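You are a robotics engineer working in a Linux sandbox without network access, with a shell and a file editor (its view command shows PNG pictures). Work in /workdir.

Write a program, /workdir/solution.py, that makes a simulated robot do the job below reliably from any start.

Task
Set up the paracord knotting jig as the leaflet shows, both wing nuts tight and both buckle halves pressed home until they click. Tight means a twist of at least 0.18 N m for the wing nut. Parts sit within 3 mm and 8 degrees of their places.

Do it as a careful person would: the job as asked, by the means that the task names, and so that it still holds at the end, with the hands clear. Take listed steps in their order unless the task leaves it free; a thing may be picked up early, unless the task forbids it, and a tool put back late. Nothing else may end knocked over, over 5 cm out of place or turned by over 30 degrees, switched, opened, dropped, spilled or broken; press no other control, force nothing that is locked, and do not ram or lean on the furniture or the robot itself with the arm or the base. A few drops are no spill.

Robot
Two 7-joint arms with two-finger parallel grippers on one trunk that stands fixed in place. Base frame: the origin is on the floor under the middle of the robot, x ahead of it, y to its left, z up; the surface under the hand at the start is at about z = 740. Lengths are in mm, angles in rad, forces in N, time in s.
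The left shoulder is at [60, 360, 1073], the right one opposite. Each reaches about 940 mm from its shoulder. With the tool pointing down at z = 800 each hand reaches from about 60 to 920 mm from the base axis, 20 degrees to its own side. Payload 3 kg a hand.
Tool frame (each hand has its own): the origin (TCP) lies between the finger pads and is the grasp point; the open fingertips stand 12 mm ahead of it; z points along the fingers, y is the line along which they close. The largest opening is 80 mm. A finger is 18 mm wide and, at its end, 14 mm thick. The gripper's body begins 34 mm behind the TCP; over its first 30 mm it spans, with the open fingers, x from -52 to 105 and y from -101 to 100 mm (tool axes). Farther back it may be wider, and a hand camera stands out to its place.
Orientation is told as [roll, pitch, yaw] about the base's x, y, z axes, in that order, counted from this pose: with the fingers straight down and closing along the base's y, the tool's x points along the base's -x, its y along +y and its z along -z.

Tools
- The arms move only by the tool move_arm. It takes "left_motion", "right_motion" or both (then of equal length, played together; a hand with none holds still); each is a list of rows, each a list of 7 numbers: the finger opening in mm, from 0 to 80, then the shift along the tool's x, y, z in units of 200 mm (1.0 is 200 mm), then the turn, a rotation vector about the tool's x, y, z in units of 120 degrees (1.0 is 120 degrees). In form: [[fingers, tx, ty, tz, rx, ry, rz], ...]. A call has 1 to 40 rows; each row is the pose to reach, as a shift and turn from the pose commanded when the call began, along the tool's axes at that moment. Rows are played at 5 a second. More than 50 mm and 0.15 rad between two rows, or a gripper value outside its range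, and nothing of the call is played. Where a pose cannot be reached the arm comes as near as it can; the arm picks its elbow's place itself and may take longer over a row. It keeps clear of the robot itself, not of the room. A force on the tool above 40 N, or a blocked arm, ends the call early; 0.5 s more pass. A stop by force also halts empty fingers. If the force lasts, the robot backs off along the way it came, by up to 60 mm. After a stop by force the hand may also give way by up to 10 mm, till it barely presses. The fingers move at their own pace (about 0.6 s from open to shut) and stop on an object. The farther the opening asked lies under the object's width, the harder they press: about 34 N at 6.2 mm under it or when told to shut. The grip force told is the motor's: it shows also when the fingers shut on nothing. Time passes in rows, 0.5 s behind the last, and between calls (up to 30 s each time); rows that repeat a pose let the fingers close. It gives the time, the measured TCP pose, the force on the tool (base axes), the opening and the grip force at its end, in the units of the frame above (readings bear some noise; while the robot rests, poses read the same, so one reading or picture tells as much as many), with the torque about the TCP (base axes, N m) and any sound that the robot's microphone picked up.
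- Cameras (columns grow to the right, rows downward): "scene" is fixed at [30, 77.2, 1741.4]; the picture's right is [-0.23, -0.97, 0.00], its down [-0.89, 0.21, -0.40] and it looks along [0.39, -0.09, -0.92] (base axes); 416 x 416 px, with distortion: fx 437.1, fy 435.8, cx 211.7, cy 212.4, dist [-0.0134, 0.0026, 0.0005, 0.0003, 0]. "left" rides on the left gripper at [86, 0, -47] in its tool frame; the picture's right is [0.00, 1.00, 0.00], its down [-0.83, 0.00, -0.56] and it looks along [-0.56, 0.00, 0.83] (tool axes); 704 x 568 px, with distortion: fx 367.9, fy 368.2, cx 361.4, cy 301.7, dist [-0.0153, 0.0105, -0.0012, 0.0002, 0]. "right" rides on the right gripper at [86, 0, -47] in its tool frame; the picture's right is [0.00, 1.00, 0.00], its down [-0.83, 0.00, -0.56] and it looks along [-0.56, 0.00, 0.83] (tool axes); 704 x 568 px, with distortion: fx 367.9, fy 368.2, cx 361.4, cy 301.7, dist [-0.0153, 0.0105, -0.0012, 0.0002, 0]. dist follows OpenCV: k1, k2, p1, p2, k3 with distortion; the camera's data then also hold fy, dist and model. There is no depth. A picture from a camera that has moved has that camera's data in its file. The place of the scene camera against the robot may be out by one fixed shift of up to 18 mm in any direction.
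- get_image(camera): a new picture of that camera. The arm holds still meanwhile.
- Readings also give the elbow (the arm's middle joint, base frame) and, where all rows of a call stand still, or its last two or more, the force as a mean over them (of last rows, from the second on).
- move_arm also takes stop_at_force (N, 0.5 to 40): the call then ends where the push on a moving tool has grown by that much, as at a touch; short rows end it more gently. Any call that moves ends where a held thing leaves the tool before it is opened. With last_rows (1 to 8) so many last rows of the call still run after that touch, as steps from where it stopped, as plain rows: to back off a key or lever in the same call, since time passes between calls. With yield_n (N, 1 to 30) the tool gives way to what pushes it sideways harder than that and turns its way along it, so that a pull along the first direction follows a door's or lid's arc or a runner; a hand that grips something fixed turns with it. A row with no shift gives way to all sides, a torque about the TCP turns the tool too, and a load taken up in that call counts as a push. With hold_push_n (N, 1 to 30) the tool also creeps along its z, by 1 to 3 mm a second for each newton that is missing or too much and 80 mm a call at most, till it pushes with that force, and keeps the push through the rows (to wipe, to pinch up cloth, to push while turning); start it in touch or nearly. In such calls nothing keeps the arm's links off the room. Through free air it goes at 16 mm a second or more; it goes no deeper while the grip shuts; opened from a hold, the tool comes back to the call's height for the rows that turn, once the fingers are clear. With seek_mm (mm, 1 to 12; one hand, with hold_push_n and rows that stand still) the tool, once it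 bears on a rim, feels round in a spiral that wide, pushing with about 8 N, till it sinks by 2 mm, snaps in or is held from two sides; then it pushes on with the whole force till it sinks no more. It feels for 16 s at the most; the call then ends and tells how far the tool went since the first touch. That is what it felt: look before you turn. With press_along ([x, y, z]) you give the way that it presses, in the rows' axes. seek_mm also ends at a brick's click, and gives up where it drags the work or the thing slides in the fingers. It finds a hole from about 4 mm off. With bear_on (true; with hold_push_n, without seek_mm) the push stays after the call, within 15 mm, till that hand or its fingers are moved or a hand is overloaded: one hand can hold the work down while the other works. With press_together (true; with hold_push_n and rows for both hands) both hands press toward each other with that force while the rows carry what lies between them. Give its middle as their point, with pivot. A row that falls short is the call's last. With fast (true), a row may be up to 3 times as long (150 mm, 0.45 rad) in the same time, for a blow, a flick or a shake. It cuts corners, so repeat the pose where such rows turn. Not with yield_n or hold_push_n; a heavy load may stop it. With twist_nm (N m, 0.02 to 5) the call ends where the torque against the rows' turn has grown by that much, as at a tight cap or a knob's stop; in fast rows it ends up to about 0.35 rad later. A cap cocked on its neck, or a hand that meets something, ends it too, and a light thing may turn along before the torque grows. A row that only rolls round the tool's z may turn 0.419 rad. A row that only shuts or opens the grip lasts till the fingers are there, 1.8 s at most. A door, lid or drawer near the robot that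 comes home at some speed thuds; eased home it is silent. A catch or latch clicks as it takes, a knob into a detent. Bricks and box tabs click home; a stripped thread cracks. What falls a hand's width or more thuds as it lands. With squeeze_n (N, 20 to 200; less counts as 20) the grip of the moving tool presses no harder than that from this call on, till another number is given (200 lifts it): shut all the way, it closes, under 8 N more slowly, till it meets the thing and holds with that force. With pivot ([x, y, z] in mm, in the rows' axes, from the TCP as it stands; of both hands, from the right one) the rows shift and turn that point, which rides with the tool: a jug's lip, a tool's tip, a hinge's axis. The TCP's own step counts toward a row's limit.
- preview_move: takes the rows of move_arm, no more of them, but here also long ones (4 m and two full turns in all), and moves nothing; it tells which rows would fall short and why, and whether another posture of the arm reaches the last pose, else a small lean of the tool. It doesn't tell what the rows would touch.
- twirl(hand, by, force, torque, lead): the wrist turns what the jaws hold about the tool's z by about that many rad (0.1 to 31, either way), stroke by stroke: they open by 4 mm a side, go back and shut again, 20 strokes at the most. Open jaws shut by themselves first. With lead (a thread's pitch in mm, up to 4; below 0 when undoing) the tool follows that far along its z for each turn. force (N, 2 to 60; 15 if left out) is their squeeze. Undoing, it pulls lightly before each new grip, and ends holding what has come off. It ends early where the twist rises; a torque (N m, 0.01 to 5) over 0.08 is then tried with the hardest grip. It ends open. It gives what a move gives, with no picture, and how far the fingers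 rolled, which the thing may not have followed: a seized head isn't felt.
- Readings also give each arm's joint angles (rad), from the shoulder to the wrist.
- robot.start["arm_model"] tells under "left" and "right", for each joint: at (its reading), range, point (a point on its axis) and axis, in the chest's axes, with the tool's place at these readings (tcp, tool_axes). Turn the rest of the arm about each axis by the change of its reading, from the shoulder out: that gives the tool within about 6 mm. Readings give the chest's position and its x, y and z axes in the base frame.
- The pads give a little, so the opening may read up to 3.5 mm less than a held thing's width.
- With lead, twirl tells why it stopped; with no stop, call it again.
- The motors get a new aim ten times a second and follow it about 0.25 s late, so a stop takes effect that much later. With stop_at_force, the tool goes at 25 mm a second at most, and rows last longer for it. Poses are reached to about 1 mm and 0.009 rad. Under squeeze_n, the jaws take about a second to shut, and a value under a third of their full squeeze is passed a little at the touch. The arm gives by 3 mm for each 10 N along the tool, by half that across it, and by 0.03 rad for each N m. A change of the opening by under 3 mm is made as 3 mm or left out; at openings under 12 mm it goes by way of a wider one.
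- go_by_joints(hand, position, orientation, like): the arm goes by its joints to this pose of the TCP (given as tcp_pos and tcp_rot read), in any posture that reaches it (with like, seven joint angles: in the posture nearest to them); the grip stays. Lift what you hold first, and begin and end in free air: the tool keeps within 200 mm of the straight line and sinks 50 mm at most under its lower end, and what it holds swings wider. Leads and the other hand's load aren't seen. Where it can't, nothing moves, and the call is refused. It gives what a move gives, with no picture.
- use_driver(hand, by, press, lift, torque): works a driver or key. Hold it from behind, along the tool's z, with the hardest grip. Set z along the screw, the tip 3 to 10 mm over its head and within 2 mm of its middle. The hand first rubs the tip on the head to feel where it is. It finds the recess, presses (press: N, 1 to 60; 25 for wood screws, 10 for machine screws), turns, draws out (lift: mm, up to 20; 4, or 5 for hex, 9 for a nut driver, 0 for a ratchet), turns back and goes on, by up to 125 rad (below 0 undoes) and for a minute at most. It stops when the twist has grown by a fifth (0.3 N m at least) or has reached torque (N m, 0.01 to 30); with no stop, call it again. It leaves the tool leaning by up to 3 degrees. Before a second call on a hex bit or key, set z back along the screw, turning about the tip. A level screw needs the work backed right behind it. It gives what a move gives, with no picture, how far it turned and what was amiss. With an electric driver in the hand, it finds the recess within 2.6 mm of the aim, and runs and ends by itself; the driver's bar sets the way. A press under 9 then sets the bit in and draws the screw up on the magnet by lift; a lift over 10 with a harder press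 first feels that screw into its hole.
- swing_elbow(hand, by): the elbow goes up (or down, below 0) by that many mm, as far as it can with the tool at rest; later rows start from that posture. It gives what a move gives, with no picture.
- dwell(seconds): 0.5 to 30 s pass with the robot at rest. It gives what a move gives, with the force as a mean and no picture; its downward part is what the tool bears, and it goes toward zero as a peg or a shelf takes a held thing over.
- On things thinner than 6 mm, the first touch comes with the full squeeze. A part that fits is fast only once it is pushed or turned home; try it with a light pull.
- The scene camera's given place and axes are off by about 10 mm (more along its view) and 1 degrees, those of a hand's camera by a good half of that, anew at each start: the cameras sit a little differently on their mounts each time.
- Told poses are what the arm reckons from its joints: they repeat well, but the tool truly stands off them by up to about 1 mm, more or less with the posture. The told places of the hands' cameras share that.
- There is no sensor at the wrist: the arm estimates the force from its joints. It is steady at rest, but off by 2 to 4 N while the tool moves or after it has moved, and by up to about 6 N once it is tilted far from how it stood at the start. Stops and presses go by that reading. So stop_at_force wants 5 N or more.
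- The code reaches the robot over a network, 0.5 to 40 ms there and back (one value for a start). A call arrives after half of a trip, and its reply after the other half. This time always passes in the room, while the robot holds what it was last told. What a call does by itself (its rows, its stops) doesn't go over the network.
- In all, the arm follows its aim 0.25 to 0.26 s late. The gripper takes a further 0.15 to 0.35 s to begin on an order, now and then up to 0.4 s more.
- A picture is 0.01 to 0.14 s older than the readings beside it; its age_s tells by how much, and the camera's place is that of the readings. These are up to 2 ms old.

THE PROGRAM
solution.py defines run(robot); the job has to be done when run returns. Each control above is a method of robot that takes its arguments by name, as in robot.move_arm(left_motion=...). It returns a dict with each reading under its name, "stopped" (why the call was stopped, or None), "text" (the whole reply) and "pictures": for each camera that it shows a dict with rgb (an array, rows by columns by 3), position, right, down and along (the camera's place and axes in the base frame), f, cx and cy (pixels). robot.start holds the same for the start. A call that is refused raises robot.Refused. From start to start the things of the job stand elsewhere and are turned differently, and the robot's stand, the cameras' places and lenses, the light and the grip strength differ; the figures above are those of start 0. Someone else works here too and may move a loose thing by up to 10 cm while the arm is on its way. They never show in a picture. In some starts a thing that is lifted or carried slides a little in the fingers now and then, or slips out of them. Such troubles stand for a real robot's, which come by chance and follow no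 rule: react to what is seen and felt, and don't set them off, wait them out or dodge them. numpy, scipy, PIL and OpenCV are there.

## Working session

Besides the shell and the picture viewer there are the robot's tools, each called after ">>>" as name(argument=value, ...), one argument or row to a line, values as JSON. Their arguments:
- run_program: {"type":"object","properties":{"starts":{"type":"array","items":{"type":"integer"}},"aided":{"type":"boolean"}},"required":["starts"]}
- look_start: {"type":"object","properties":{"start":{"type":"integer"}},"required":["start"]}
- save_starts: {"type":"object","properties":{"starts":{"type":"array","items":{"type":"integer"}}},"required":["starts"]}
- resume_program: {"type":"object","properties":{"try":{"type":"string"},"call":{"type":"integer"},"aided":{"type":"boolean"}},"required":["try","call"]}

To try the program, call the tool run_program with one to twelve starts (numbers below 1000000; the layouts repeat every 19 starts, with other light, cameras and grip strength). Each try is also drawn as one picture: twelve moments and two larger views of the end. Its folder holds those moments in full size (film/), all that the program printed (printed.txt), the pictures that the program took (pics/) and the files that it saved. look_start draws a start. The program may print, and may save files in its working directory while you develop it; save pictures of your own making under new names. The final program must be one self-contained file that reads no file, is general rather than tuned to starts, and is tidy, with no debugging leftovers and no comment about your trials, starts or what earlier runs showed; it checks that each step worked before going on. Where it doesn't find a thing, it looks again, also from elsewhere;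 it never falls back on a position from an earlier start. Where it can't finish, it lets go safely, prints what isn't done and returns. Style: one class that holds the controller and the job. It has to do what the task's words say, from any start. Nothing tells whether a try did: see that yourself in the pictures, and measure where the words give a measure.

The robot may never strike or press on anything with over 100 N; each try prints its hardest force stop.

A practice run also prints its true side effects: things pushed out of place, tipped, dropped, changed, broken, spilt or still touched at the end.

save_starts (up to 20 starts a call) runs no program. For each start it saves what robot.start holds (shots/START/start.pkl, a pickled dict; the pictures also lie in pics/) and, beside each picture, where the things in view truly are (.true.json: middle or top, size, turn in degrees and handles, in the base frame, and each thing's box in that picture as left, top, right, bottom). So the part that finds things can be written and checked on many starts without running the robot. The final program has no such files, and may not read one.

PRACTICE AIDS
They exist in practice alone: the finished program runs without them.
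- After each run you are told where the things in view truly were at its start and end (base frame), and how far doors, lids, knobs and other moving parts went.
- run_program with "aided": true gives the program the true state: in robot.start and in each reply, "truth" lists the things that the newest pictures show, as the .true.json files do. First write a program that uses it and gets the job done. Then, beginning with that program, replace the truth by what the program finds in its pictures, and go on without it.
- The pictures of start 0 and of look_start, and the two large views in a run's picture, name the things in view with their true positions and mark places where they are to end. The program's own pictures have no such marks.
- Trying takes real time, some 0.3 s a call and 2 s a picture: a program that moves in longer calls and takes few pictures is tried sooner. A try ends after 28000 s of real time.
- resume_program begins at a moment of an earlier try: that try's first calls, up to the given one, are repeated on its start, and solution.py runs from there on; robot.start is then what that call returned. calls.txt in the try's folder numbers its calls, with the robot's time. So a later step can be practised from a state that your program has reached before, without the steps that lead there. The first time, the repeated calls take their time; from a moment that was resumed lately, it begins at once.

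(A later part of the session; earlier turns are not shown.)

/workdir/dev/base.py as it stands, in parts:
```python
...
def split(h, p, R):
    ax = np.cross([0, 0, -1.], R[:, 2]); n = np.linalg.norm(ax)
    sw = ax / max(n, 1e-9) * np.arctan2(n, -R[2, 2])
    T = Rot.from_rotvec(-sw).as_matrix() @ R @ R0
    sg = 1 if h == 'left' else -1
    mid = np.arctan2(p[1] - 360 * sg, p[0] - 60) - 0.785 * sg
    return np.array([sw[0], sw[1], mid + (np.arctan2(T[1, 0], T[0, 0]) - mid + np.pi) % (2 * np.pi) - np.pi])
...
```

```bash
cd /workdir; cat dev/sheet.py; ls runs/060_start40009/pics | grep png | tr '\n' ' '; cat runs/060_start40009/pics/822_right.json
```

```text
import sys,glob
from PIL import Image, ImageDraw
run=sys.argv[1]; nums=sys.argv[2:]
W,H=470,379; C=4
sheet=Image.new('RGB',(W*C,H*((len(nums)+C-1)//C)))
for i,n in enumerate(nums):
    f=glob.glob(f'/workdir/runs/{run}/pics/{int(n):03d}_*.png')[0]
    im=Image.open(f).convert('RGB').resize((W,H),Image.LANCZOS)
    ImageDraw.Draw(im).text((4,4),f.split('/')[-1],fill='yellow')
    sheet.paste(im,(i%C*W,i//C*H))
sheet.save('/workdir/dev/v/a.png')
000_left.png 000_right.png 000_scene.png 003_left.png 007_right.png 016_left.png 020_left.png 025_left.png 030_left.png 035_left.png 039_left.png 048_right.png 052_right.png 057_right.png 062_right.png 067_right.png 071_right.png 080_left.png 091_left.png 102_left.png 106_left.png 118_left.png 128_left.png 137_right.png 149_right.png 159_right.png 167_left.png 178_left.png 192_left.png 196_left.png 218_right.png 230_right.png 239_right.png 265_right.png 275_right.png 283_left.png 305_right.png 309_right.png 333_left.png 342_left.png 349_left.png 378_left.png 406_left.png 434_left.png 438_left.png 447_left.png 464_right.png 473_right.png 481_left.png 492_left.png 506_right.png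 516_right.png 523_left.png 533_left.png 547_left.png 551_left.png 560_left.png 567_left.png 571_left.png 582_left.png 591_left.png 595_left.png 605_left.png 613_left.png 617_left.png 627_left.png 636_left.png 640_left.png 651_left.png 660_left.png 664_left.png 674_left.png 683_left.png 688_left.png 697_left.png 706_left.png 710_left.png 720_left.png 728_left.png 732_left.png 743_left.png 751_left.png 755_left.png 765_left.png 773_left.png 780_right.png 791_right.png 800_right.png 807_left.png 811_left.png 818_right.png 822_right.png {"position": [502.6, -64.2, 1016.6], "right": [0.0, 1.0, 0.0024], "down": [0.9801, -0.0005, 0.199], "along": [0.199, 0.0024, -0.98], "f": 367.9, "cx": 361.4, "cy": 301.7, "fy": 368.2, "dist": [-0.0153, 0.0105, -0.0012, 0.0002, 0], "model": "radial", "age_s": 0.116}
```

View /workdir/runs/060_start40009/film.png

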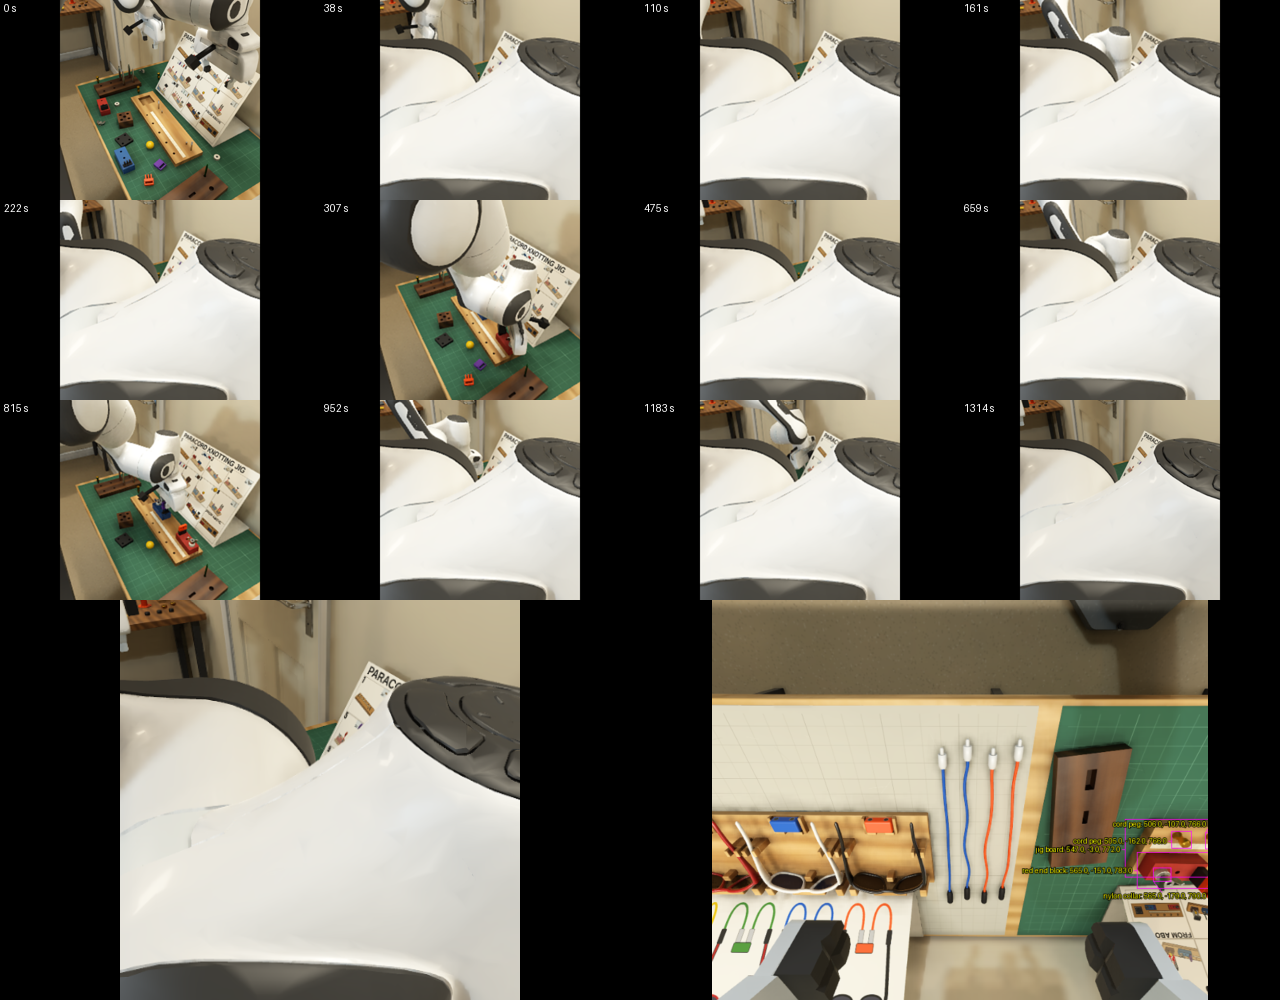

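```bash
cd /workdir; python dev/sheet.py 060_start40009 807 811 818 822 283 305 309 333 342 349 378 406; sed -n 205,440p runs/060_start40009/calls.txt | awk '{printf "%s:%s:%s ", $1,$2,substr($4,1,3)}'
```

```text
205:316.7:mov 206:317.7:mov 207:317.7:get 208:323.4:mov 209:324.6:mov 210:325.7:mov 211:326.8:mov 212:331.9:mov 213:333.3:mov 214:338.6:mov 215:339.7:mov 216:341.1:mov 217:346.2:mov 218:347.5:mov 219:352.9:mov 220:354.0:mov 221:355.3:mov 222:360.4:mov 223:361.6:mov 224:366.9:mov 225:368.0:mov 226:369.4:mov 227:374.5:mov 228:375.6:mov 229:376.5:mov 230:376.5:get 231:382.3:mov 232:383.4:mov 233:384.7:mov 234:386.5:mov 235:388.8:mov 236:389.9:mov 237:391.0:mov 238:392.0:mov 239:392.0:get 240:393.7:pre 241:397.6:mov 242:398.6:go_ 243:398.8:pre 244:403.5:mov 245:404.5:mov 246:404.5:get 247:407.6:mov 248:408.7:mov 249:410.4:mov 250:411.6:mov 251:412.7:mov 252:413.6:mov 253:414.2:pre 254:420.6:mov 255:422.3:mov 256:423.4:mov 257:424.5:mov 258:426.9:mov 259:428.0:mov 260:429.1:mov 261:429.7:pre 262:434.3:mov 263:435.8:go_ 264:436.0:pre 265:441.3:mov 266:442.6:mov 267:442.6:get 268:443.4:pre 269:444.4:mov 270:445.3:mov 271:445.3:get 272:448.4:mov 273:449.5:mov 274:451.2:mov 275:452.3:mov 276:453.6:mov 277:454.8:mov 278:455.5:mov 279:456.7:mov 280:457.6:mov 281:457.9:pre 282:461.0:mov 283:462.8:mov 284:465.1:mov 285:466.2:mov 286:467.4:mov 287:467.7:pre 288:472.8:mov 289:474.8:go_ 290:474.9:pre 291:478.5:mov 292:479.4:mov 293:479.4:get 294:482.3:mov 295:484.0:mov 296:485.2:mov 297:486.3:mov 298:487.2:mov 299:487.4:pre 300:489.3:mov 301:490.2:mov 302:490.2:get 303:493.8:mov 304:495.5:mov 305:500.7:mov 306:502.2:mov 307:503.1:mov 308:503.1:get 309:509.0:mov 310:510.1:mov 311:511.3:mov 312:512.4:mov 313:513.7:mov 314:518.8:mov 315:520.0:mov 316:525.3:mov 317:526.4:mov 318:527.5:mov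 319:528.7:mov 320:533.8:mov 321:534.9:mov 322:540.2:mov 323:541.4:mov 324:542.5:mov 325:543.6:mov 326:548.8:mov 327:550.0:mov 328:555.3:mov 329:556.4:mov 330:557.5:mov 331:558.9:mov 332:567.2:mov 333:568.3:mov 334:569.2:mov 335:569.2:get 336:575.1:mov 337:576.3:mov 338:577.8:mov 339:582.9:mov 340:584.1:mov 341:589.4:mov 342:590.5:mov 343:591.6:mov 344:597.6:mov 345:601.9:mov 346:603.6:mov 347:605.5:mov 348:610.8:mov 349:612.0:mov 350:613.1:mov 351:614.2:mov 352:615.3:mov 353:622.9:mov 354:624.0:mov 355:629.3:mov 356:630.5:mov 357:631.8:mov 358:636.9:mov 359:638.0:mov 360:638.9:mov 361:639.0:get 362:644.9:mov 363:646.0:mov 364:647.2:mov 365:652.3:mov 366:653.6:mov 367:659.0:mov 368:660.1:mov 369:661.2:mov 370:667.9:mov 371:669.1:mov 372:674.4:mov 373:675.5:mov 374:676.8:mov 375:681.2:mov 376:687.2:mov 377:689.7:mov 378:691.0:mov 379:696.4:mov 380:697.5:mov 381:698.6:mov 382:701.2:mov 383:702.4:mov 384:703.5:mov 385:704.7:mov 386:705.6:mov 387:705.6:get 388:706.3:pre 389:709.1:mov 390:710.5:mov 391:710.5:get 392:713.4:mov 393:715.2:mov 394:716.3:mov 395:717.4:mov 396:718.3:mov 397:718.5:pre 398:720.6:mov 399:721.6:mov 400:721.6:get 401:722.0:pre 402:725.4:mov 403:728.3:mov 404:729.4:mov 405:730.5:mov 406:732.1:mov 407:733.2:mov 408:734.3:mov 409:735.6:mov 410:735.8:pre 411:739.1:mov 412:744.8:go_ 413:744.9:pre 414:747.0:mov 415:748.0:mov 416:748.0:get 417:751.4:mov 418:753.1:mov 419:755.0:mov 420:756.8:mov 421:758.5:mov 422:759.8:mov 423:760.9:mov 424:761.9:mov 425:761.9:get 426:762.8:pre 427:766.3:mov 428:767.9:go_ 429:768.0:pre 430:773.1:mov 431:774.2:mov 432:774.2:get 433:777.1:mov 434:778.2:mov 435:779.3:mov 436:781.1:mov 437:782.2:mov 438:783.3:mov 439:784.2:mov 440:784.4:pre 
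```

View /workdir/dev/v/a.png

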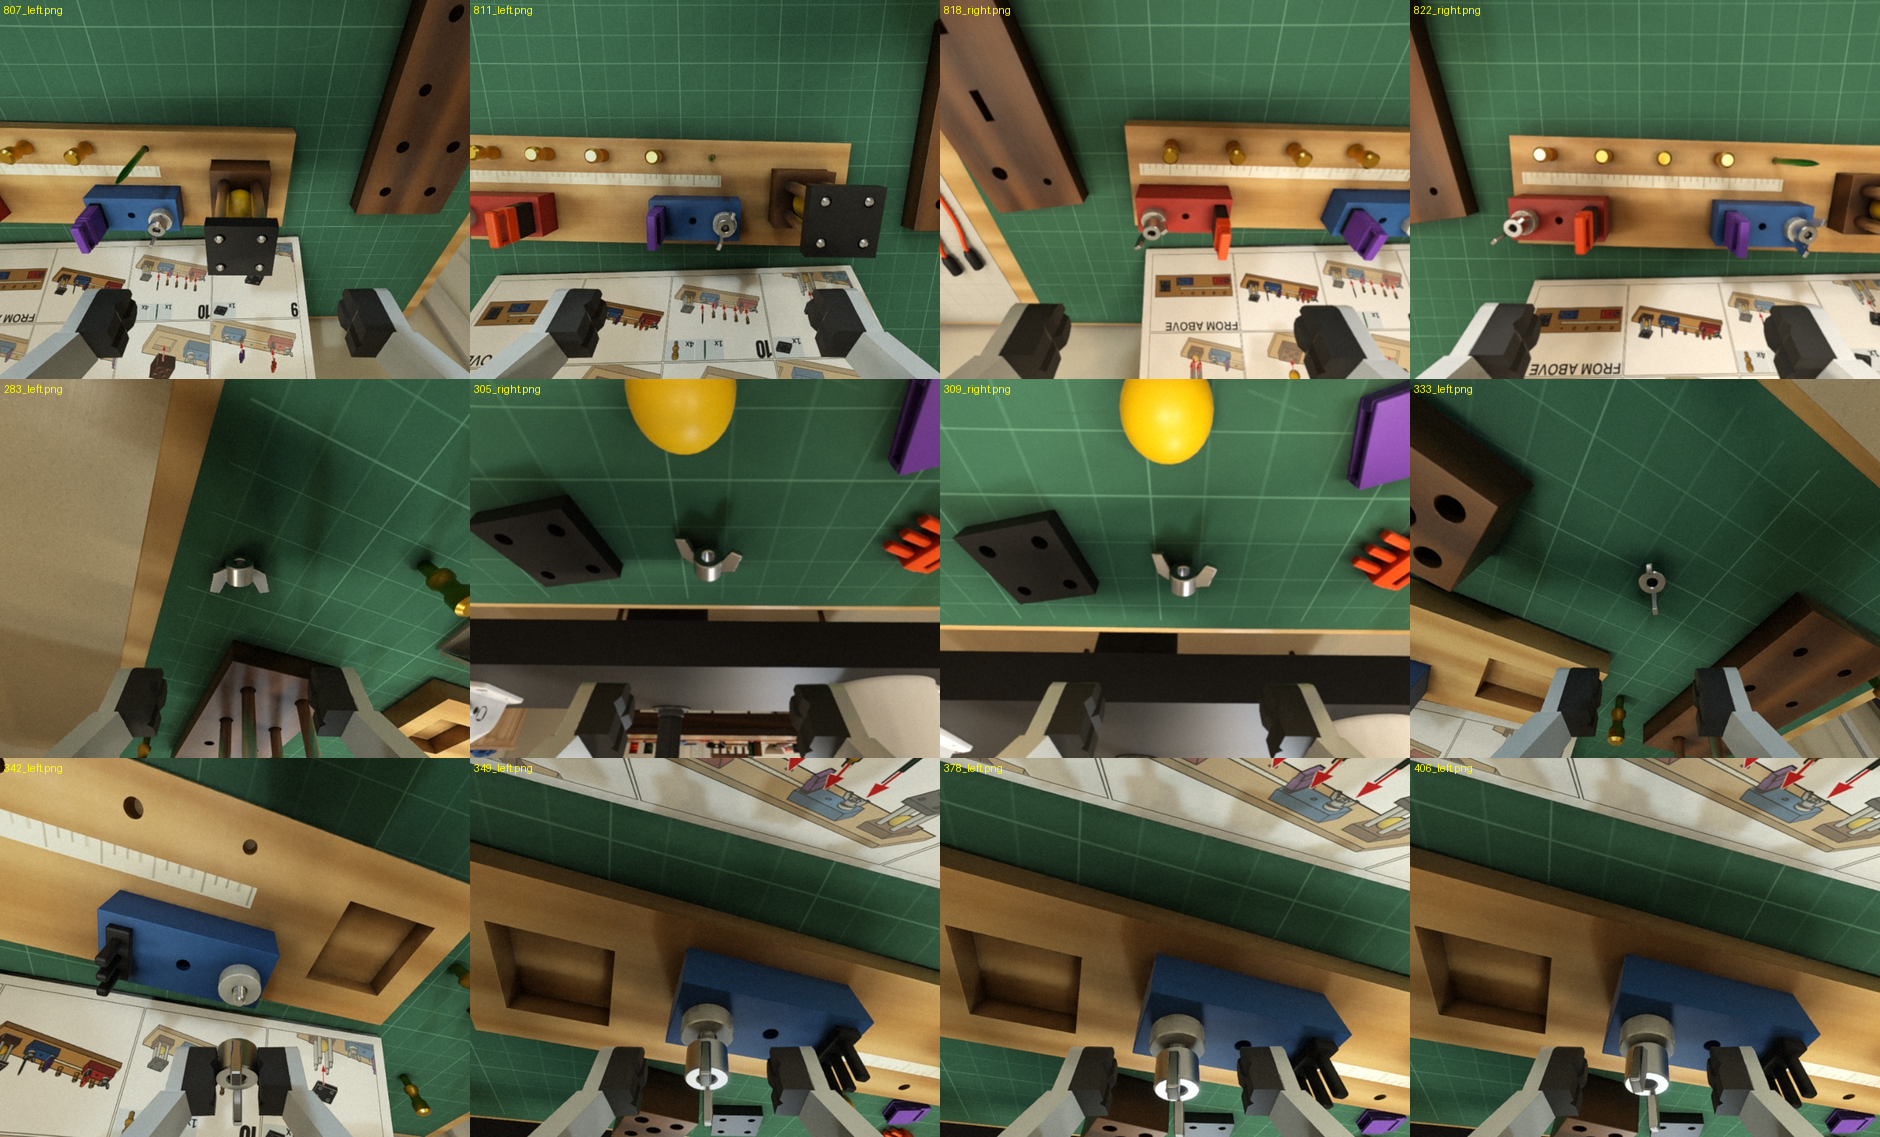

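```bash
cd /workdir; python dev/sheet.py 060_start40009 192 196 218 230 239 265 275 283; sed -n 150,240p runs/060_start40009/calls.txt | awk '{printf "%s:%s:%s ", $1,$2,substr($4,1,3)}'; echo; sed -n 435,680p src/j_job.py | head -5; grep -n "TIGHT\b" src/*.py
```

```text
150:229.1:mov 151:230.1:mov 152:230.1:get 153:233.1:mov 154:234.2:mov 155:235.3:mov 156:236.8:mov 157:237.9:mov 158:239.7:mov 159:241.3:mov 160:243.6:mov 161:245.6:mov 162:246.7:mov 163:247.7:mov 164:247.7:get 165:248.8:pre 166:252.8:mov 167:254.9:mov 168:254.9:get 169:257.9:mov 170:259.1:mov 171:260.8:mov 172:261.9:mov 173:263.0:mov 174:263.9:mov 175:264.3:pre 176:268.0:mov 177:269.8:mov 178:270.9:mov 179:273.2:mov 180:274.3:mov 181:275.4:mov 182:275.9:pre 183:281.9:mov 184:283.8:go_ 185:283.9:pre 186:287.6:mov 187:288.7:mov 188:288.7:get 189:291.6:mov 190:292.8:mov 191:293.9:mov 192:295.6:mov 193:296.9:mov 194:298.1:mov 195:299.0:mov 196:299.1:pre 197:301.5:mov 198:302.4:mov 199:302.4:get 200:305.9:mov 201:307.0:mov 202:308.1:mov 203:310.1:mov 204:315.2:mov 205:316.7:mov 206:317.7:mov 207:317.7:get 208:323.4:mov 209:324.6:mov 210:325.7:mov 211:326.8:mov 212:331.9:mov 213:333.3:mov 214:338.6:mov 215:339.7:mov 216:341.1:mov 217:346.2:mov 218:347.5:mov 219:352.9:mov 220:354.0:mov 221:355.3:mov 222:360.4:mov 223:361.6:mov 224:366.9:mov 225:368.0:mov 226:369.4:mov 227:374.5:mov 228:375.6:mov 229:376.5:mov 230:376.5:get 231:382.3:mov 232:383.4:mov 233:384.7:mov 234:386.5:mov 235:388.8:mov 236:389.9:mov 237:391.0:mov 238:392.0:mov 239:392.0:get 240:393.7:pre 
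        return changed(stroke[0], cost=max(option.cost for option in stroke))

    def fittings(self, step, part=None):
        """The ways to hold the step's part at its place, cheapest first."""
        kind, T = step.kind, self.scene.board @ self.goal(step)
src/i_steps.py:12:ROD_FOOT, PITCH, TIGHT = 16.0, 1.0, 0.3
src/j_job.py:713:        while self.play(hand, self.rows(hand, [end], 50), twist_nm=TIGHT, **options):
src/j_job.py:714:            firm = self.play(hand, [hand.aim @ pose(turn=Z * 0.03 * i) for i in range(1, 16)], twist_nm=TIGHT)
```

View /workdir/dev/v/a.png

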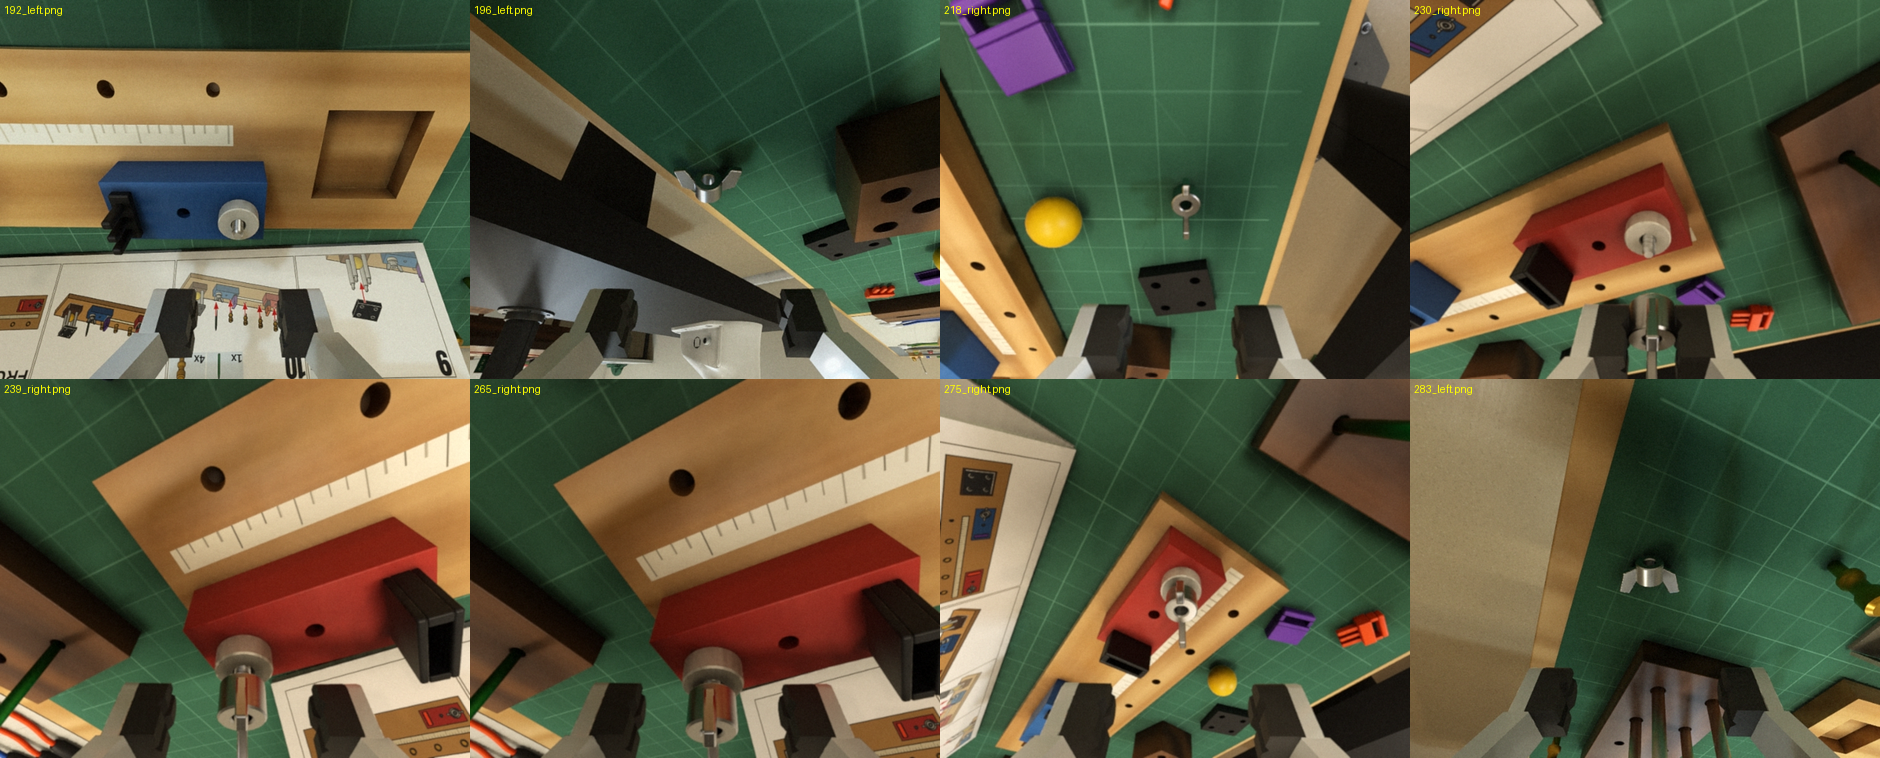

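```bash
cd /workdir; cat > dev/t61.py <<'E'
import glob,sys
for d in sorted(glob.glob('/workdir/runs/055_*')+glob.glob('/workdir/runs/06*_*')) if len(sys.argv)<2 else sorted(glob.glob(f'/workdir/runs/{sys.argv[1]}_*')):
    L=[l.split() for l in open(d+'/calls.txt')]; t=[float(l[1]) for l in L]; n=[l[3] for l in L]
    dur=[0]+[b-a for a,b in zip(t,t[1:])]
    long=[i for i in range(len(L)) if n[i]=='move_arm' and 4.9<dur[i]<8.5 and n[i-1]!='preview_move']
    groups=[]
    for i in long:
        if groups and not any(x in('preview_move','go_by_joints') for x in n[groups[-1][-1]:i]): groups[-1].append(i)
        else: groups.append([i])
    print(d.split('/')[-1],[(g[0]+1,len(g)) for g in groups if len(g)>3])
E
python dev/t61.py; grep -n "def gauge_base" -A22 src/j_job.py; grep -n "def gauge_fitted" -A22 src/j_job.py; grep -n "def gauge_board" -A22 src/j_job.py; grep -n "def shows" -A22 src/j_job.py; cat dev/t50.py; cat /tmp/m060.txt | tail -1
```

```text
055_start20001 [(289, 22), (427, 24)]
055_start20002 [(194, 24), (336, 24)]
055_start20003 [(245, 22), (362, 24)]
055_start20004 [(189, 24), (325, 24)]
055_start20005 [(216, 24), (357, 22)]
055_start20006 [(193, 23), (302, 23)]
055_start20007 [(304, 23), (439, 24)]
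055_start20008 [(454, 26), (735, 16), (834, 7)]
055_start20009 [(207, 24), (321, 24)]
055_start20010 [(213, 23), (327, 24)]
055_start20011 [(203, 24), (336, 24)]
055_start20012 [(263, 24), (431, 24)]
060_start40001 [(187, 25), (311, 23)]
060_start40002 [(205, 24), (313, 24)]
060_start40003 [(238, 24), (368, 23)]
060_start40004 [(273, 24), (395, 23)]
060_start40005 [(214, 24), (322, 24)]
060_start40006 [(201, 24), (330, 23)]
060_start40007 [(234, 24), (373, 23)]
060_start40008 [(299, 24), (443, 21)]
060_start40009 [(204, 10), (305, 24)]
060_start40010 [(236, 21), (356, 24)]
060_start40011 [(198, 24), (343, 22)]
060_start40012 [(272, 23), (409, 23)]
362:    def gauge_base(self, view, step):
363-        """The pose of what the step's part goes on, as this view shows it."""
364-        self.gauge_board(view)
365-        base, board = self.base(step), self.scene.board
366-        view.blockers += [(part.kind.body, board @ part.pose) for part in other_than(self.fitted, base)]
367-        view.blockers += [(BOARD, board)] * (base is not None)
368-        body = base.kind.body if base else only(BOARD, norm(BOARD.points - step.place[:3, 3]) < 85)
369-        T = board @ base.pose if base else board
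370-        fit = refine([view], body, T, T @ pose(step.place[:3, 3]), [1.0, 1.0, 0.3, 0, 0, 0.01 if base else 0.002])
371-        score = support(view, body, fit)[0]
372-        self.note("base", score, inverse(T @ step.place) @ fit @ step.place, view)
373-        return fit if score > 0.25 else T
374-
375-    def gauge_fitted(self, views, part):
376-        """These views in the board's frame, and the pose in which they show a fitted part."""
377-        kind, seen = part.kind, []
378-        others = [(BOARD, np.eye(4))] + [(other.kind.body, other.pose) for other in other_than(self.fitted, part)]
379-        for view in views:
380-            back = inverse(view.board)
381-            blockers = [(finger_cover(round(view.opening)), back @ view.tool), *others]
382-            seen.append(changed(behind(view, blockers), camera=back @ view.camera))
383-        tilt = 0.02 if part.step.leanings else 0.01
384-        fits = [refine(seen, kind.body, T, T, [1, 1, 0.5, tilt, tilt, 0.05 * (kind.period > 0)])
375:    def gauge_fitted(self, views, part):
376-        """These views in the board's frame, and the pose in which they show a fitted part."""
377-        kind, seen = part.kind, []
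378-        others = [(BOARD, np.eye(4))] + [(other.kind.body, other.pose) for other in other_than(self.fitted, part)]
379-        for view in views:
380-            back = inverse(view.board)
381-            blockers = [(finger_cover(round(view.opening)), back @ view.tool), *others]
382-            seen.append(changed(behind(view, blockers), camera=back @ view.camera))
383-        tilt = 0.02 if part.step.leanings else 0.01
384-        fits = [refine(seen, kind.body, T, T, [1, 1, 0.5, tilt, tilt, 0.05 * (kind.period > 0)])
385-                for T in part.pose @ np.array([np.eye(4), *part.step.leanings])]
386-        return seen, max(fits, key=lambda T: backing(seen, kind.body, T))
387-
388-    def shows(self, view, part):
389-        """How well the view bears out that a fitted part is in its place; empty where too little of it is in sight."""
390-        (seen,), fit = self.gauge_fitted([view], part)
391-        score, share = support(seen, part.kind.body, fit)
392-        self.note("shows", part.kind.name, score, share, inverse(part.pose) @ fit, view)
393-        return [score] * int(share > 0.25)
394-
395-    def part_at(self, step):
396-        return next((part for part in self.fitted if part.step is step), None)
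397-
345:    def gauge_board(self, view):
346-        """Measure where the board is now; it is light, and slides."""
347-        known, fits = self.scene.board, []
348-        for span, steps, handicap, enough in ((3, 0, 0.0, 1.0), (22, 2, 0.03, 0.6), (45, 12, 0.05, 0.0)):
349-            turned = [known @ flat(0, 0, 0, 0.012 * step) for step in range(-steps, steps + 1)]
350-            for _, T in sweep(view, BOARD, turned, span, blur=1.5)[:3]:
351-                seen = behind(view, view.blockers + [(part.kind.body, T @ part.pose) for part in self.fitted])
352-                fit = refine([seen], BOARD, T, T, [3, 3, 0, 0, 0, 0.01])
353-                fits.append((support(seen, BOARD, fit)[0] - handicap, fit))
354-            score, fit = max(fits, key=lambda option: option[0])
355-            if score > enough:
356-                break
357-        self.note("board", score, inverse(known) @ fit)
358-        if score < 0.3:
359-            raise RuntimeError("the board is not where it was")
360-        self.scene.board = fit
361-
362-    def gauge_base(self, view, step):
363-        """The pose of what the step's part goes on, as this view shows it."""
364-        self.gauge_board(view)
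365-        base, board = self.base(step), self.scene.board
366-        view.blockers += [(part.kind.body, board @ part.pose) for part in other_than(self.fitted, base)]
367-        view.blockers += [(BOARD, board)] * (base is not None)
388:    def shows(self, view, part):
389-        """How well the view bears out that a fitted part is in its place; empty where too little of it is in sight."""
390-        (seen,), fit = self.gauge_fitted([view], part)
391-        score, share = support(seen, part.kind.body, fit)
392-        self.note("shows", part.kind.name, score, share, inverse(part.pose) @ fit, view)
393-        return [score] * int(share > 0.25)
394-
395-    def part_at(self, step):
396-        return next((part for part in self.fitted if part.step is step), None)
397-
398-    def base(self, step):
399-        return next((part for part in self.fitted if part.kind.name == step.base), None)
400-
401-    def goal(self, step):
402-        """The part's place in the board's frame."""
403-        return self.base(step).pose @ step.place if self.base(step) else step.place
404-
405-    # ------------------------------------------------------------ planning
406-
407-    def hold(self, hand, grip, poses, obstacles, rooms=FINGER_ROOMS, limit=np.inf):
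408-        """The easiest way to come down on a part with this grip, at one of these poses of the part.
409-
410-        Its cost is infinite where none is in reach and leaves room for the hand."""
import sys,glob,json,pickle
import numpy as np
from PIL import Image
exec(''.join(open(f).read() for f in sorted(glob.glob('/workdir/src/[a-z]_*.py'))))
def pic(f):
    d=json.load(open(f[:-4]+'.json')); d['rgb']=np.array(Image.open(f).convert('RGB')); return d
def files(run): return sorted(glob.glob(f'/workdir/runs/{run}/pics/*.png'),key=lambda f:int(f.split('/')[-1].split('_')[0]))
CAM=pose((86,0,-47),np.column_stack([(0,1,0),unit(np.array((-0.828,0,-0.5607))),unit(np.array((-0.5607,0,0.828)))]))
class Fake(JigSetter):
    def __init__(self,run):
        self.fs=[f for f in files(run) if not f.split('/')[-1].startswith('000')]
        JigSetter.__init__(self,Record(start=pickle.load(open(f'/workdir/shots/{run.split("start")[1]}/start.pkl','rb'))))
    def note(self,*a,**k): pass
    def move(self,*a,**k): pass
    def travel(self,*a,**k): pass
    def park(self,*a,**k): pass
    def look(self,hand,opening=None):
        f=self.fs.pop(0); assert hand.name in f,f
        picture=pic(f); tool=told_pose(picture)@inverse(hand.camera)
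        view=make_view(picture,tool@hand.camera,hand.mount); view.tool,view.opening=tool,80.0
        view.blockers=[(finger_cover(80),tool)]
        mat=mat_colour(view.image); view.mat=hand.mat=hand.mat if mat is None else mat
        return view
    def take_stock(self,views):
        self.views=[changed(v,blockers=list(v.blockers),masks={}) for v in views]
        JigSetter.take_stock(self,views)
def show(j):
    print('board',j.scene.board[:3,3].round(),'racks',[T[:2,3].round() for T in j.scene.racks])
    for p in j.loose: print(f"  {p.kind.name:14s} {apply(p.pose,p.way.core.mean(0)).round()} score {p.score:.2f} upright {p.way.upright} seat {p.way.seat}")
if __name__=='__main__':
    for run in sys.argv[1:]:
        j=Fake(run); j.get_bearings(); print(run); show(j)
        for v in j.views: v.fields={}; v.masks={}
        pickle.dump((j.scene,j.views,[(h.mount,h.mat) for h in j.hands]),open(f'/tmp/sv_{run}.pkl','wb'))
start40012 wing xy 0.3 z +0.3 tilt 0.1 (0.67) | wing xy 0.2 z +0.6 tilt 0.1 (0.65) | orange xy 0.4 z -0.4 tilt 0.1 (0.68) | purple xy 0.7 z +1.4 tilt 0.2 (0.62) | fid xy 0.3 z -0.1 tilt 0.1 (0.77)
```

```bash
cd /workdir; sed -n 262,680p src/j_job.py | grep -n "" | sed -n 1,420p | cut -d: -f2- | sed -n 1,215p
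```

```text
        scene, count, grid = self.scene, self.missing(kind), make_grid(middle - half, middle + half, 2)
        if not count:
            return
        region = inside(scene.mat, scene.mat_half + 70, grid.places)
        region &= ~inside(scene.leaflet @ pose((90, 0, 0)), (90, 212), grid.places)
        fitted = [changed(part, pose=scene.board @ part.pose) for part in self.fitted]
        covered = [(part.kind.body, part.pose) for part in fitted if alike(kind, part.kind)]
        covered += [(RULER, scene.board)] * (kind.tone in PALE_TONES)
        views = [behind(view, view.blockers + covered) for view in views]
        fits = find_parts(views, kind, count, grid, scene, region, self.loose + fitted, thorough)
        if thorough:
            strays = find_strays(views, kind, grid, scene, region, self.loose + fitted)
            fits += [fit for fit in strays if gaps(kind.body, fit.pose, self.obstacles()).min() < 6]  # none floats
        self.loose += distinct(fits, 0.33 if thorough else 0.36)[:count]

    def search_places(self, views):
        """Look for a part that has slipped from the fingers into one of its places on the jig."""
        steps = self.open_steps()
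        for step in steps:
            kind, way = step.kind, step.kind.rests[0]
            if kind is steps[0].kind and self.missing(kind) and not self.part_at(step):
                T = self.scene.board @ self.goal(step)
                yaws = np.arange(0, np.pi, 0.2) if kind.name == "wing nut" else [0]
                seats = [pose(Z * rise) for rise in np.arange(0, step.entry + 2, 2)] + step.leanings
                fits = [lay(views, kind, way, T @ seat @ pose(Z * way.seat), yaws, 3) for seat in seats]
                fit = max(fits, key=lambda fit: fit.score)
                self.note("place", kind.name, fit.score, (fit.pose - T)[:3, 3])
                if fit.score > 0.42 and kind.name == "wing nut":
                    on_board = inverse(self.scene.board) @ fit.pose
                    self.fitted.append(Record(kind=kind, pose=on_board, step=step, done=False))
                elif fit.score > 0.42:
                    self.loose.append(fit)

    def confirm(self, hand, view, part):
        """Find the part afresh in a near view. Tells whether it still lies as it was thought to."""
        ground = part.pose @ inverse(part.way.pose)
        yaws = [0, -0.1, 0.1] if part.way.period else [0]
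        similar = [way for way in likely_rests(part.kind, self.scene) if way.seat == part.way.seat
                   and abs(way.size[0] - part.way.size[0]) < 1 and abs(way.size[2] - part.way.size[2]) < 8]
        fit = max((lay([view], part.kind, way, ground, yaws, 5) for way in similar), key=lambda fit: fit.score)
        self.note("confirm", fit.score, (fit.pose - part.pose)[:2, 3], fit.way is part.way)
        if fit.score > 0.3 or backing([view], fit.way.body, fit.pose) > 0.5:  # shadow or glare may hide its colour
            toppled = fit.way.toppled or part.way.toppled
            same = fit.way is part.way if toppled else part.way.rolled or not fit.way.rolled
            part.way = part.way if same else fit.way
            part.pose = fit.pose @ inverse(fit.way.pose) @ part.way.pose
            return same
        self.loose = other_than(self.loose, part)
        self.lose(part.kind, part.pose)
        self.mishaps.append((hand.side, hand.aim))
        self.search([view], part.kind, part.pose[:2, 3], (150, 150), True)
        return False

    def gauge_load(self, hand, view):
        """Measure how the part sits in the fingers; it may have slid.

        One view tells depth poorly, so along its line of sight a small shift is not believed."""
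        held, tool, body = hand.held, view.tool, hand.held.kind.body
        near = behind(view, [(fingers(view.opening), tool)])
        slack = np.array([1.0, 0.4, 1.0, 0.004, 0.008, 0.004])
        if held.kind.name == "wing nut" and held.way.upright:
            spins = [held.pose @ flat(0, 0, 0, angle) for angle in np.arange(-12, 13) * 0.04]
            held.pose, slack[5] = max(spins, key=lambda T: support(near, body, tool @ T)[0]), 0.03
        slides = [moved(tool @ held.pose, -Z * drop) for drop in np.arange(2, SLIDE + 6, 0.7)]
        slides.sort(key=lambda T: -support(near, body, T)[0])
        turned = [tool @ pose(Z * drop, Y * angle) @ held.pose for angle in np.arange(-10, 11) * 0.04
                  for drop in (0, 12) if held.way.upright]
        guesses = [(0.0, tool @ held.pose, slack, (5, 4, 3, 2, 1.5))]  # each with its handicap
        guesses += [(0.04, T, slack, (3, 2, 1.5)) for T in slides[:3]]
        guesses += [(0.14, T, slack * [1, 1, 1, 1, 3, 1], (4, 3, 2, 1.5))
                    for _, T in sweep(near, body, turned, 12, tool[:3, [0, 2]].T, 1.5)[:6]]
        fits = [refine([near], body, T, tool, *freedom) for _, T, *freedom in guesses]
        scores = [support(near, body, T)[0] - guess[0] for T, guess in zip(fits, guesses)]
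        fit = fits[np.argmax(scores)]
        shift = (fit @ inverse(held.pose) - tool)[:3, 3]
        sight = unit(apply(fit, held.way.core.mean(0)) - view.camera[:3, 3])
        across = shift - (shift @ sight) * sight
        depth = (shift @ sight) - (norm(across) > 0.9) * sight[2] * across[2] / (1 - sight[2] ** 2)
        self.note("load", max(scores), inverse(tool) @ fit @ inverse(held.pose), depth)
        if max(scores) > 0.25:
            held.pose = inverse(tool) @ moved(fit, -sight * depth * (abs(depth) < 6))
        view.blockers.append((body, tool @ held.pose))

    def gauge_board(self, view):
        """Measure where the board is now; it is light, and slides."""
        known, fits = self.scene.board, []
        for span, steps, handicap, enough in ((3, 0, 0.0, 1.0), (22, 2, 0.03, 0.6), (45, 12, 0.05, 0.0)):
            turned = [known @ flat(0, 0, 0, 0.012 * step) for step in range(-steps, steps + 1)]
            for _, T in sweep(view, BOARD, turned, span, blur=1.5)[:3]:
                seen = behind(view, view.blockers + [(part.kind.body, T @ part.pose) for part in self.fitted])
                fit = refine([seen], BOARD, T, T, [3, 3, 0, 0, 0, 0.01])
                fits.append((support(seen, BOARD, fit)[0] - handicap, fit))
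            score, fit = max(fits, key=lambda option: option[0])
            if score > enough:
                break
        self.note("board", score, inverse(known) @ fit)
        if score < 0.3:
            raise RuntimeError("the board is not where it was")
        self.scene.board = fit

    def gauge_base(self, view, step):
        """The pose of what the step's part goes on, as this view shows it."""
        self.gauge_board(view)
        base, board = self.base(step), self.scene.board
        view.blockers += [(part.kind.body, board @ part.pose) for part in other_than(self.fitted, base)]
        view.blockers += [(BOARD, board)] * (base is not None)
        body = base.kind.body if base else only(BOARD, norm(BOARD.points - step.place[:3, 3]) < 85)
        T = board @ base.pose if base else board
        fit = refine([view], body, T, T @ pose(step.place[:3, 3]), [1.0, 1.0, 0.3, 0, 0, 0.01 if base else 0.002])
        score = support(view, body, fit)[0]
        self.note("base", score, inverse(T @ step.place) @ fit @ step.place, view)
        return fit if score > 0.25 else T

    def gauge_fitted(self, views, part):
        """These views in the board's frame, and the pose in which they show a fitted part."""
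        kind, seen = part.kind, []
        others = [(BOARD, np.eye(4))] + [(other.kind.body, other.pose) for other in other_than(self.fitted, part)]
        for view in views:
            back = inverse(view.board)
            blockers = [(finger_cover(round(view.opening)), back @ view.tool), *others]
            seen.append(changed(behind(view, blockers), camera=back @ view.camera))
        tilt = 0.02 if part.step.leanings else 0.01
        fits = [refine(seen, kind.body, T, T, [1, 1, 0.5, tilt, tilt, 0.05 * (kind.period > 0)])
                for T in part.pose @ np.array([np.eye(4), *part.step.leanings])]
        return seen, max(fits, key=lambda T: backing(seen, kind.body, T))

    def shows(self, view, part):
        """How well the view bears out that a fitted part is in its place; empty where too little of it is in sight."""
        (seen,), fit = self.gauge_fitted([view], part)
        score, share = support(seen, part.kind.body, fit)
        self.note("shows", part.kind.name, score, share, inverse(part.pose) @ fit, view)
        return [score] * int(share > 0.25)

    def part_at(self, step):
        return next((part for part in self.fitted if part.step is step), None)

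    def base(self, step):
        return next((part for part in self.fitted if part.kind.name == step.base), None)

    def goal(self, step):
        """The part's place in the board's frame."""
        return self.base(step).pose @ step.place if self.base(step) else step.place

    # ------------------------------------------------------------ planning

    def hold(self, hand, grip, poses, obstacles, rooms=FINGER_ROOMS, limit=np.inf):
        """The easiest way to come down on a part with this grip, at one of these poses of the part.

        Its cost is infinite where none is in reach and leaves room for the hand."""
        best, options, least = Record(cost=limit, hand=hand, grip=grip), [], 1.6 / max(self.failures, 1)
        for T in poses:
            tool = T @ grip.pose
            cost = max(strain(hand.side, tool), strain(hand.side, above(tool, HOVER))) + 3 * abs(grip.lean)
            for side, U in self.mishaps:
                closeness = np.exp(-norm((U - tool)[:2, 3]) / 40 - norm(turn_of(inverse(U) @ tool)) / 0.3)
                cost += 8 * closeness * (side == hand.side)
            options.append((cost, T, tool))
        for cost, T, tool in sorted(options, key=lambda option: option[0]):
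            for opening in np.minimum(grip.width + np.array(rooms), 80):
                hand_body = hand_shape(round(opening))
                room = gaps(hand_body, tool, obstacles) if cost < best.cost else np.zeros(1)
                total = cost + 4 * np.exp(-room / 4).sum()
                if (room.min() > least and total < best.cost
                        and gaps(hand_body, above(tool, HOVER), obstacles).min() > 3 * least):
                    best.cost, best.pose, best.opening = total, T, opening
        best.cost = best.cost if best.cost < limit else np.inf
        return best

    def screwing(self, hand, grip, T, obstacles):
        """The hand on a nut at this pose, turned to where a half turn of it can begin."""
        middle = attitude(hand.side, T @ grip.pose)[1]
        stroke = [self.hold(hand, grip, [T @ flat(0, 0, 0, angle - middle)], obstacles, [WING_ROOM])
                  for angle in np.linspace(np.pi / 2, -np.pi / 2, 9)]
        return changed(stroke[0], cost=max(option.cost for option in stroke))

    def fittings(self, step, part=None):
        """The ways to hold the step's part at its place, cheapest first."""
        kind, T = step.kind, self.scene.board @ self.goal(step)
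        grips, obstacles = fitting_grips(kind, UPRIGHT_GRIPS[kind.name][1]), nearby(self.obstacles(part), T)
        if kind.name == "wing nut":
            options = [self.screwing(hand, grips[0], T, obstacles) for hand in self.hands]
        else:
            options = [self.hold(hand, grip, T @ turns(kind.period), obstacles, [9.0])
                       for hand in self.hands for grip in grips]
        options = [option for option in options if option.cost < np.inf]
        for option in options:
            option.turn = inverse(T) @ option.pose
            option.cost += 3 * abs(option.grip.lean) + 1.5 * (option.grip.place != grips[0].place)
        return sorted(options, key=lambda option: option.cost)

    def cheapest(self, part, options, obstacles):
        """The best of these ways (cost so far, hand, grip, details) to take the part."""
        best, poses = Record(cost=np.inf), part.pose @ turns(part.way.period)
        obstacles = nearby(obstacles, part.pose) + [(part.kind.body, part.pose)]
        for cost, hand, grip, details in options:
            if cost < best.cost:
                plan = self.hold(hand, grip, poses @ grip.slant, obstacles, limit=best.cost - cost)
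                if plan.cost < np.inf:
                    best = changed(plan, cost=cost + plan.cost, part=part, turn=inverse(part.pose) @ plan.pose,
                                   fitting=details.get("fitting"), tilt=details.get("tilt", 0.0))
        return best

    def plan_pick(self, part, fittings, obstacles):
        """The cheapest way to take the part so that it can be fitted: as it stands, handed over, or stood up first."""
        kind, way = part.kind, part.way
        if way.upright:
            grips = [upright_grip(kind, f.grip.place, f.grip.lean, f.grip.flip, way.seat) for f in fittings]
            options = [(f.cost, f.hand, grip, {"fitting": f}) for f, grip in zip(fittings, grips)]
        elif kind.name == "wing nut" or way.toppled:
            options = [(grip.cost + 14 * tilt ** 2, hand, grip, {"tilt": tilt})
                       for hand in self.hands for grip, tilt in tipping_grips(kind, way)]
        else:
            clear = CROSSWISE_GRIPS[kind.name][0][1] + 27 * ("buckle" not in kind.name)
            options = [(f.cost + 0.5 * rank, self.other(f.hand), grip, {"fitting": f})
                       for f in fittings if f.grip.place[1] > clear and abs(f.grip.lean) < 0.2
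```

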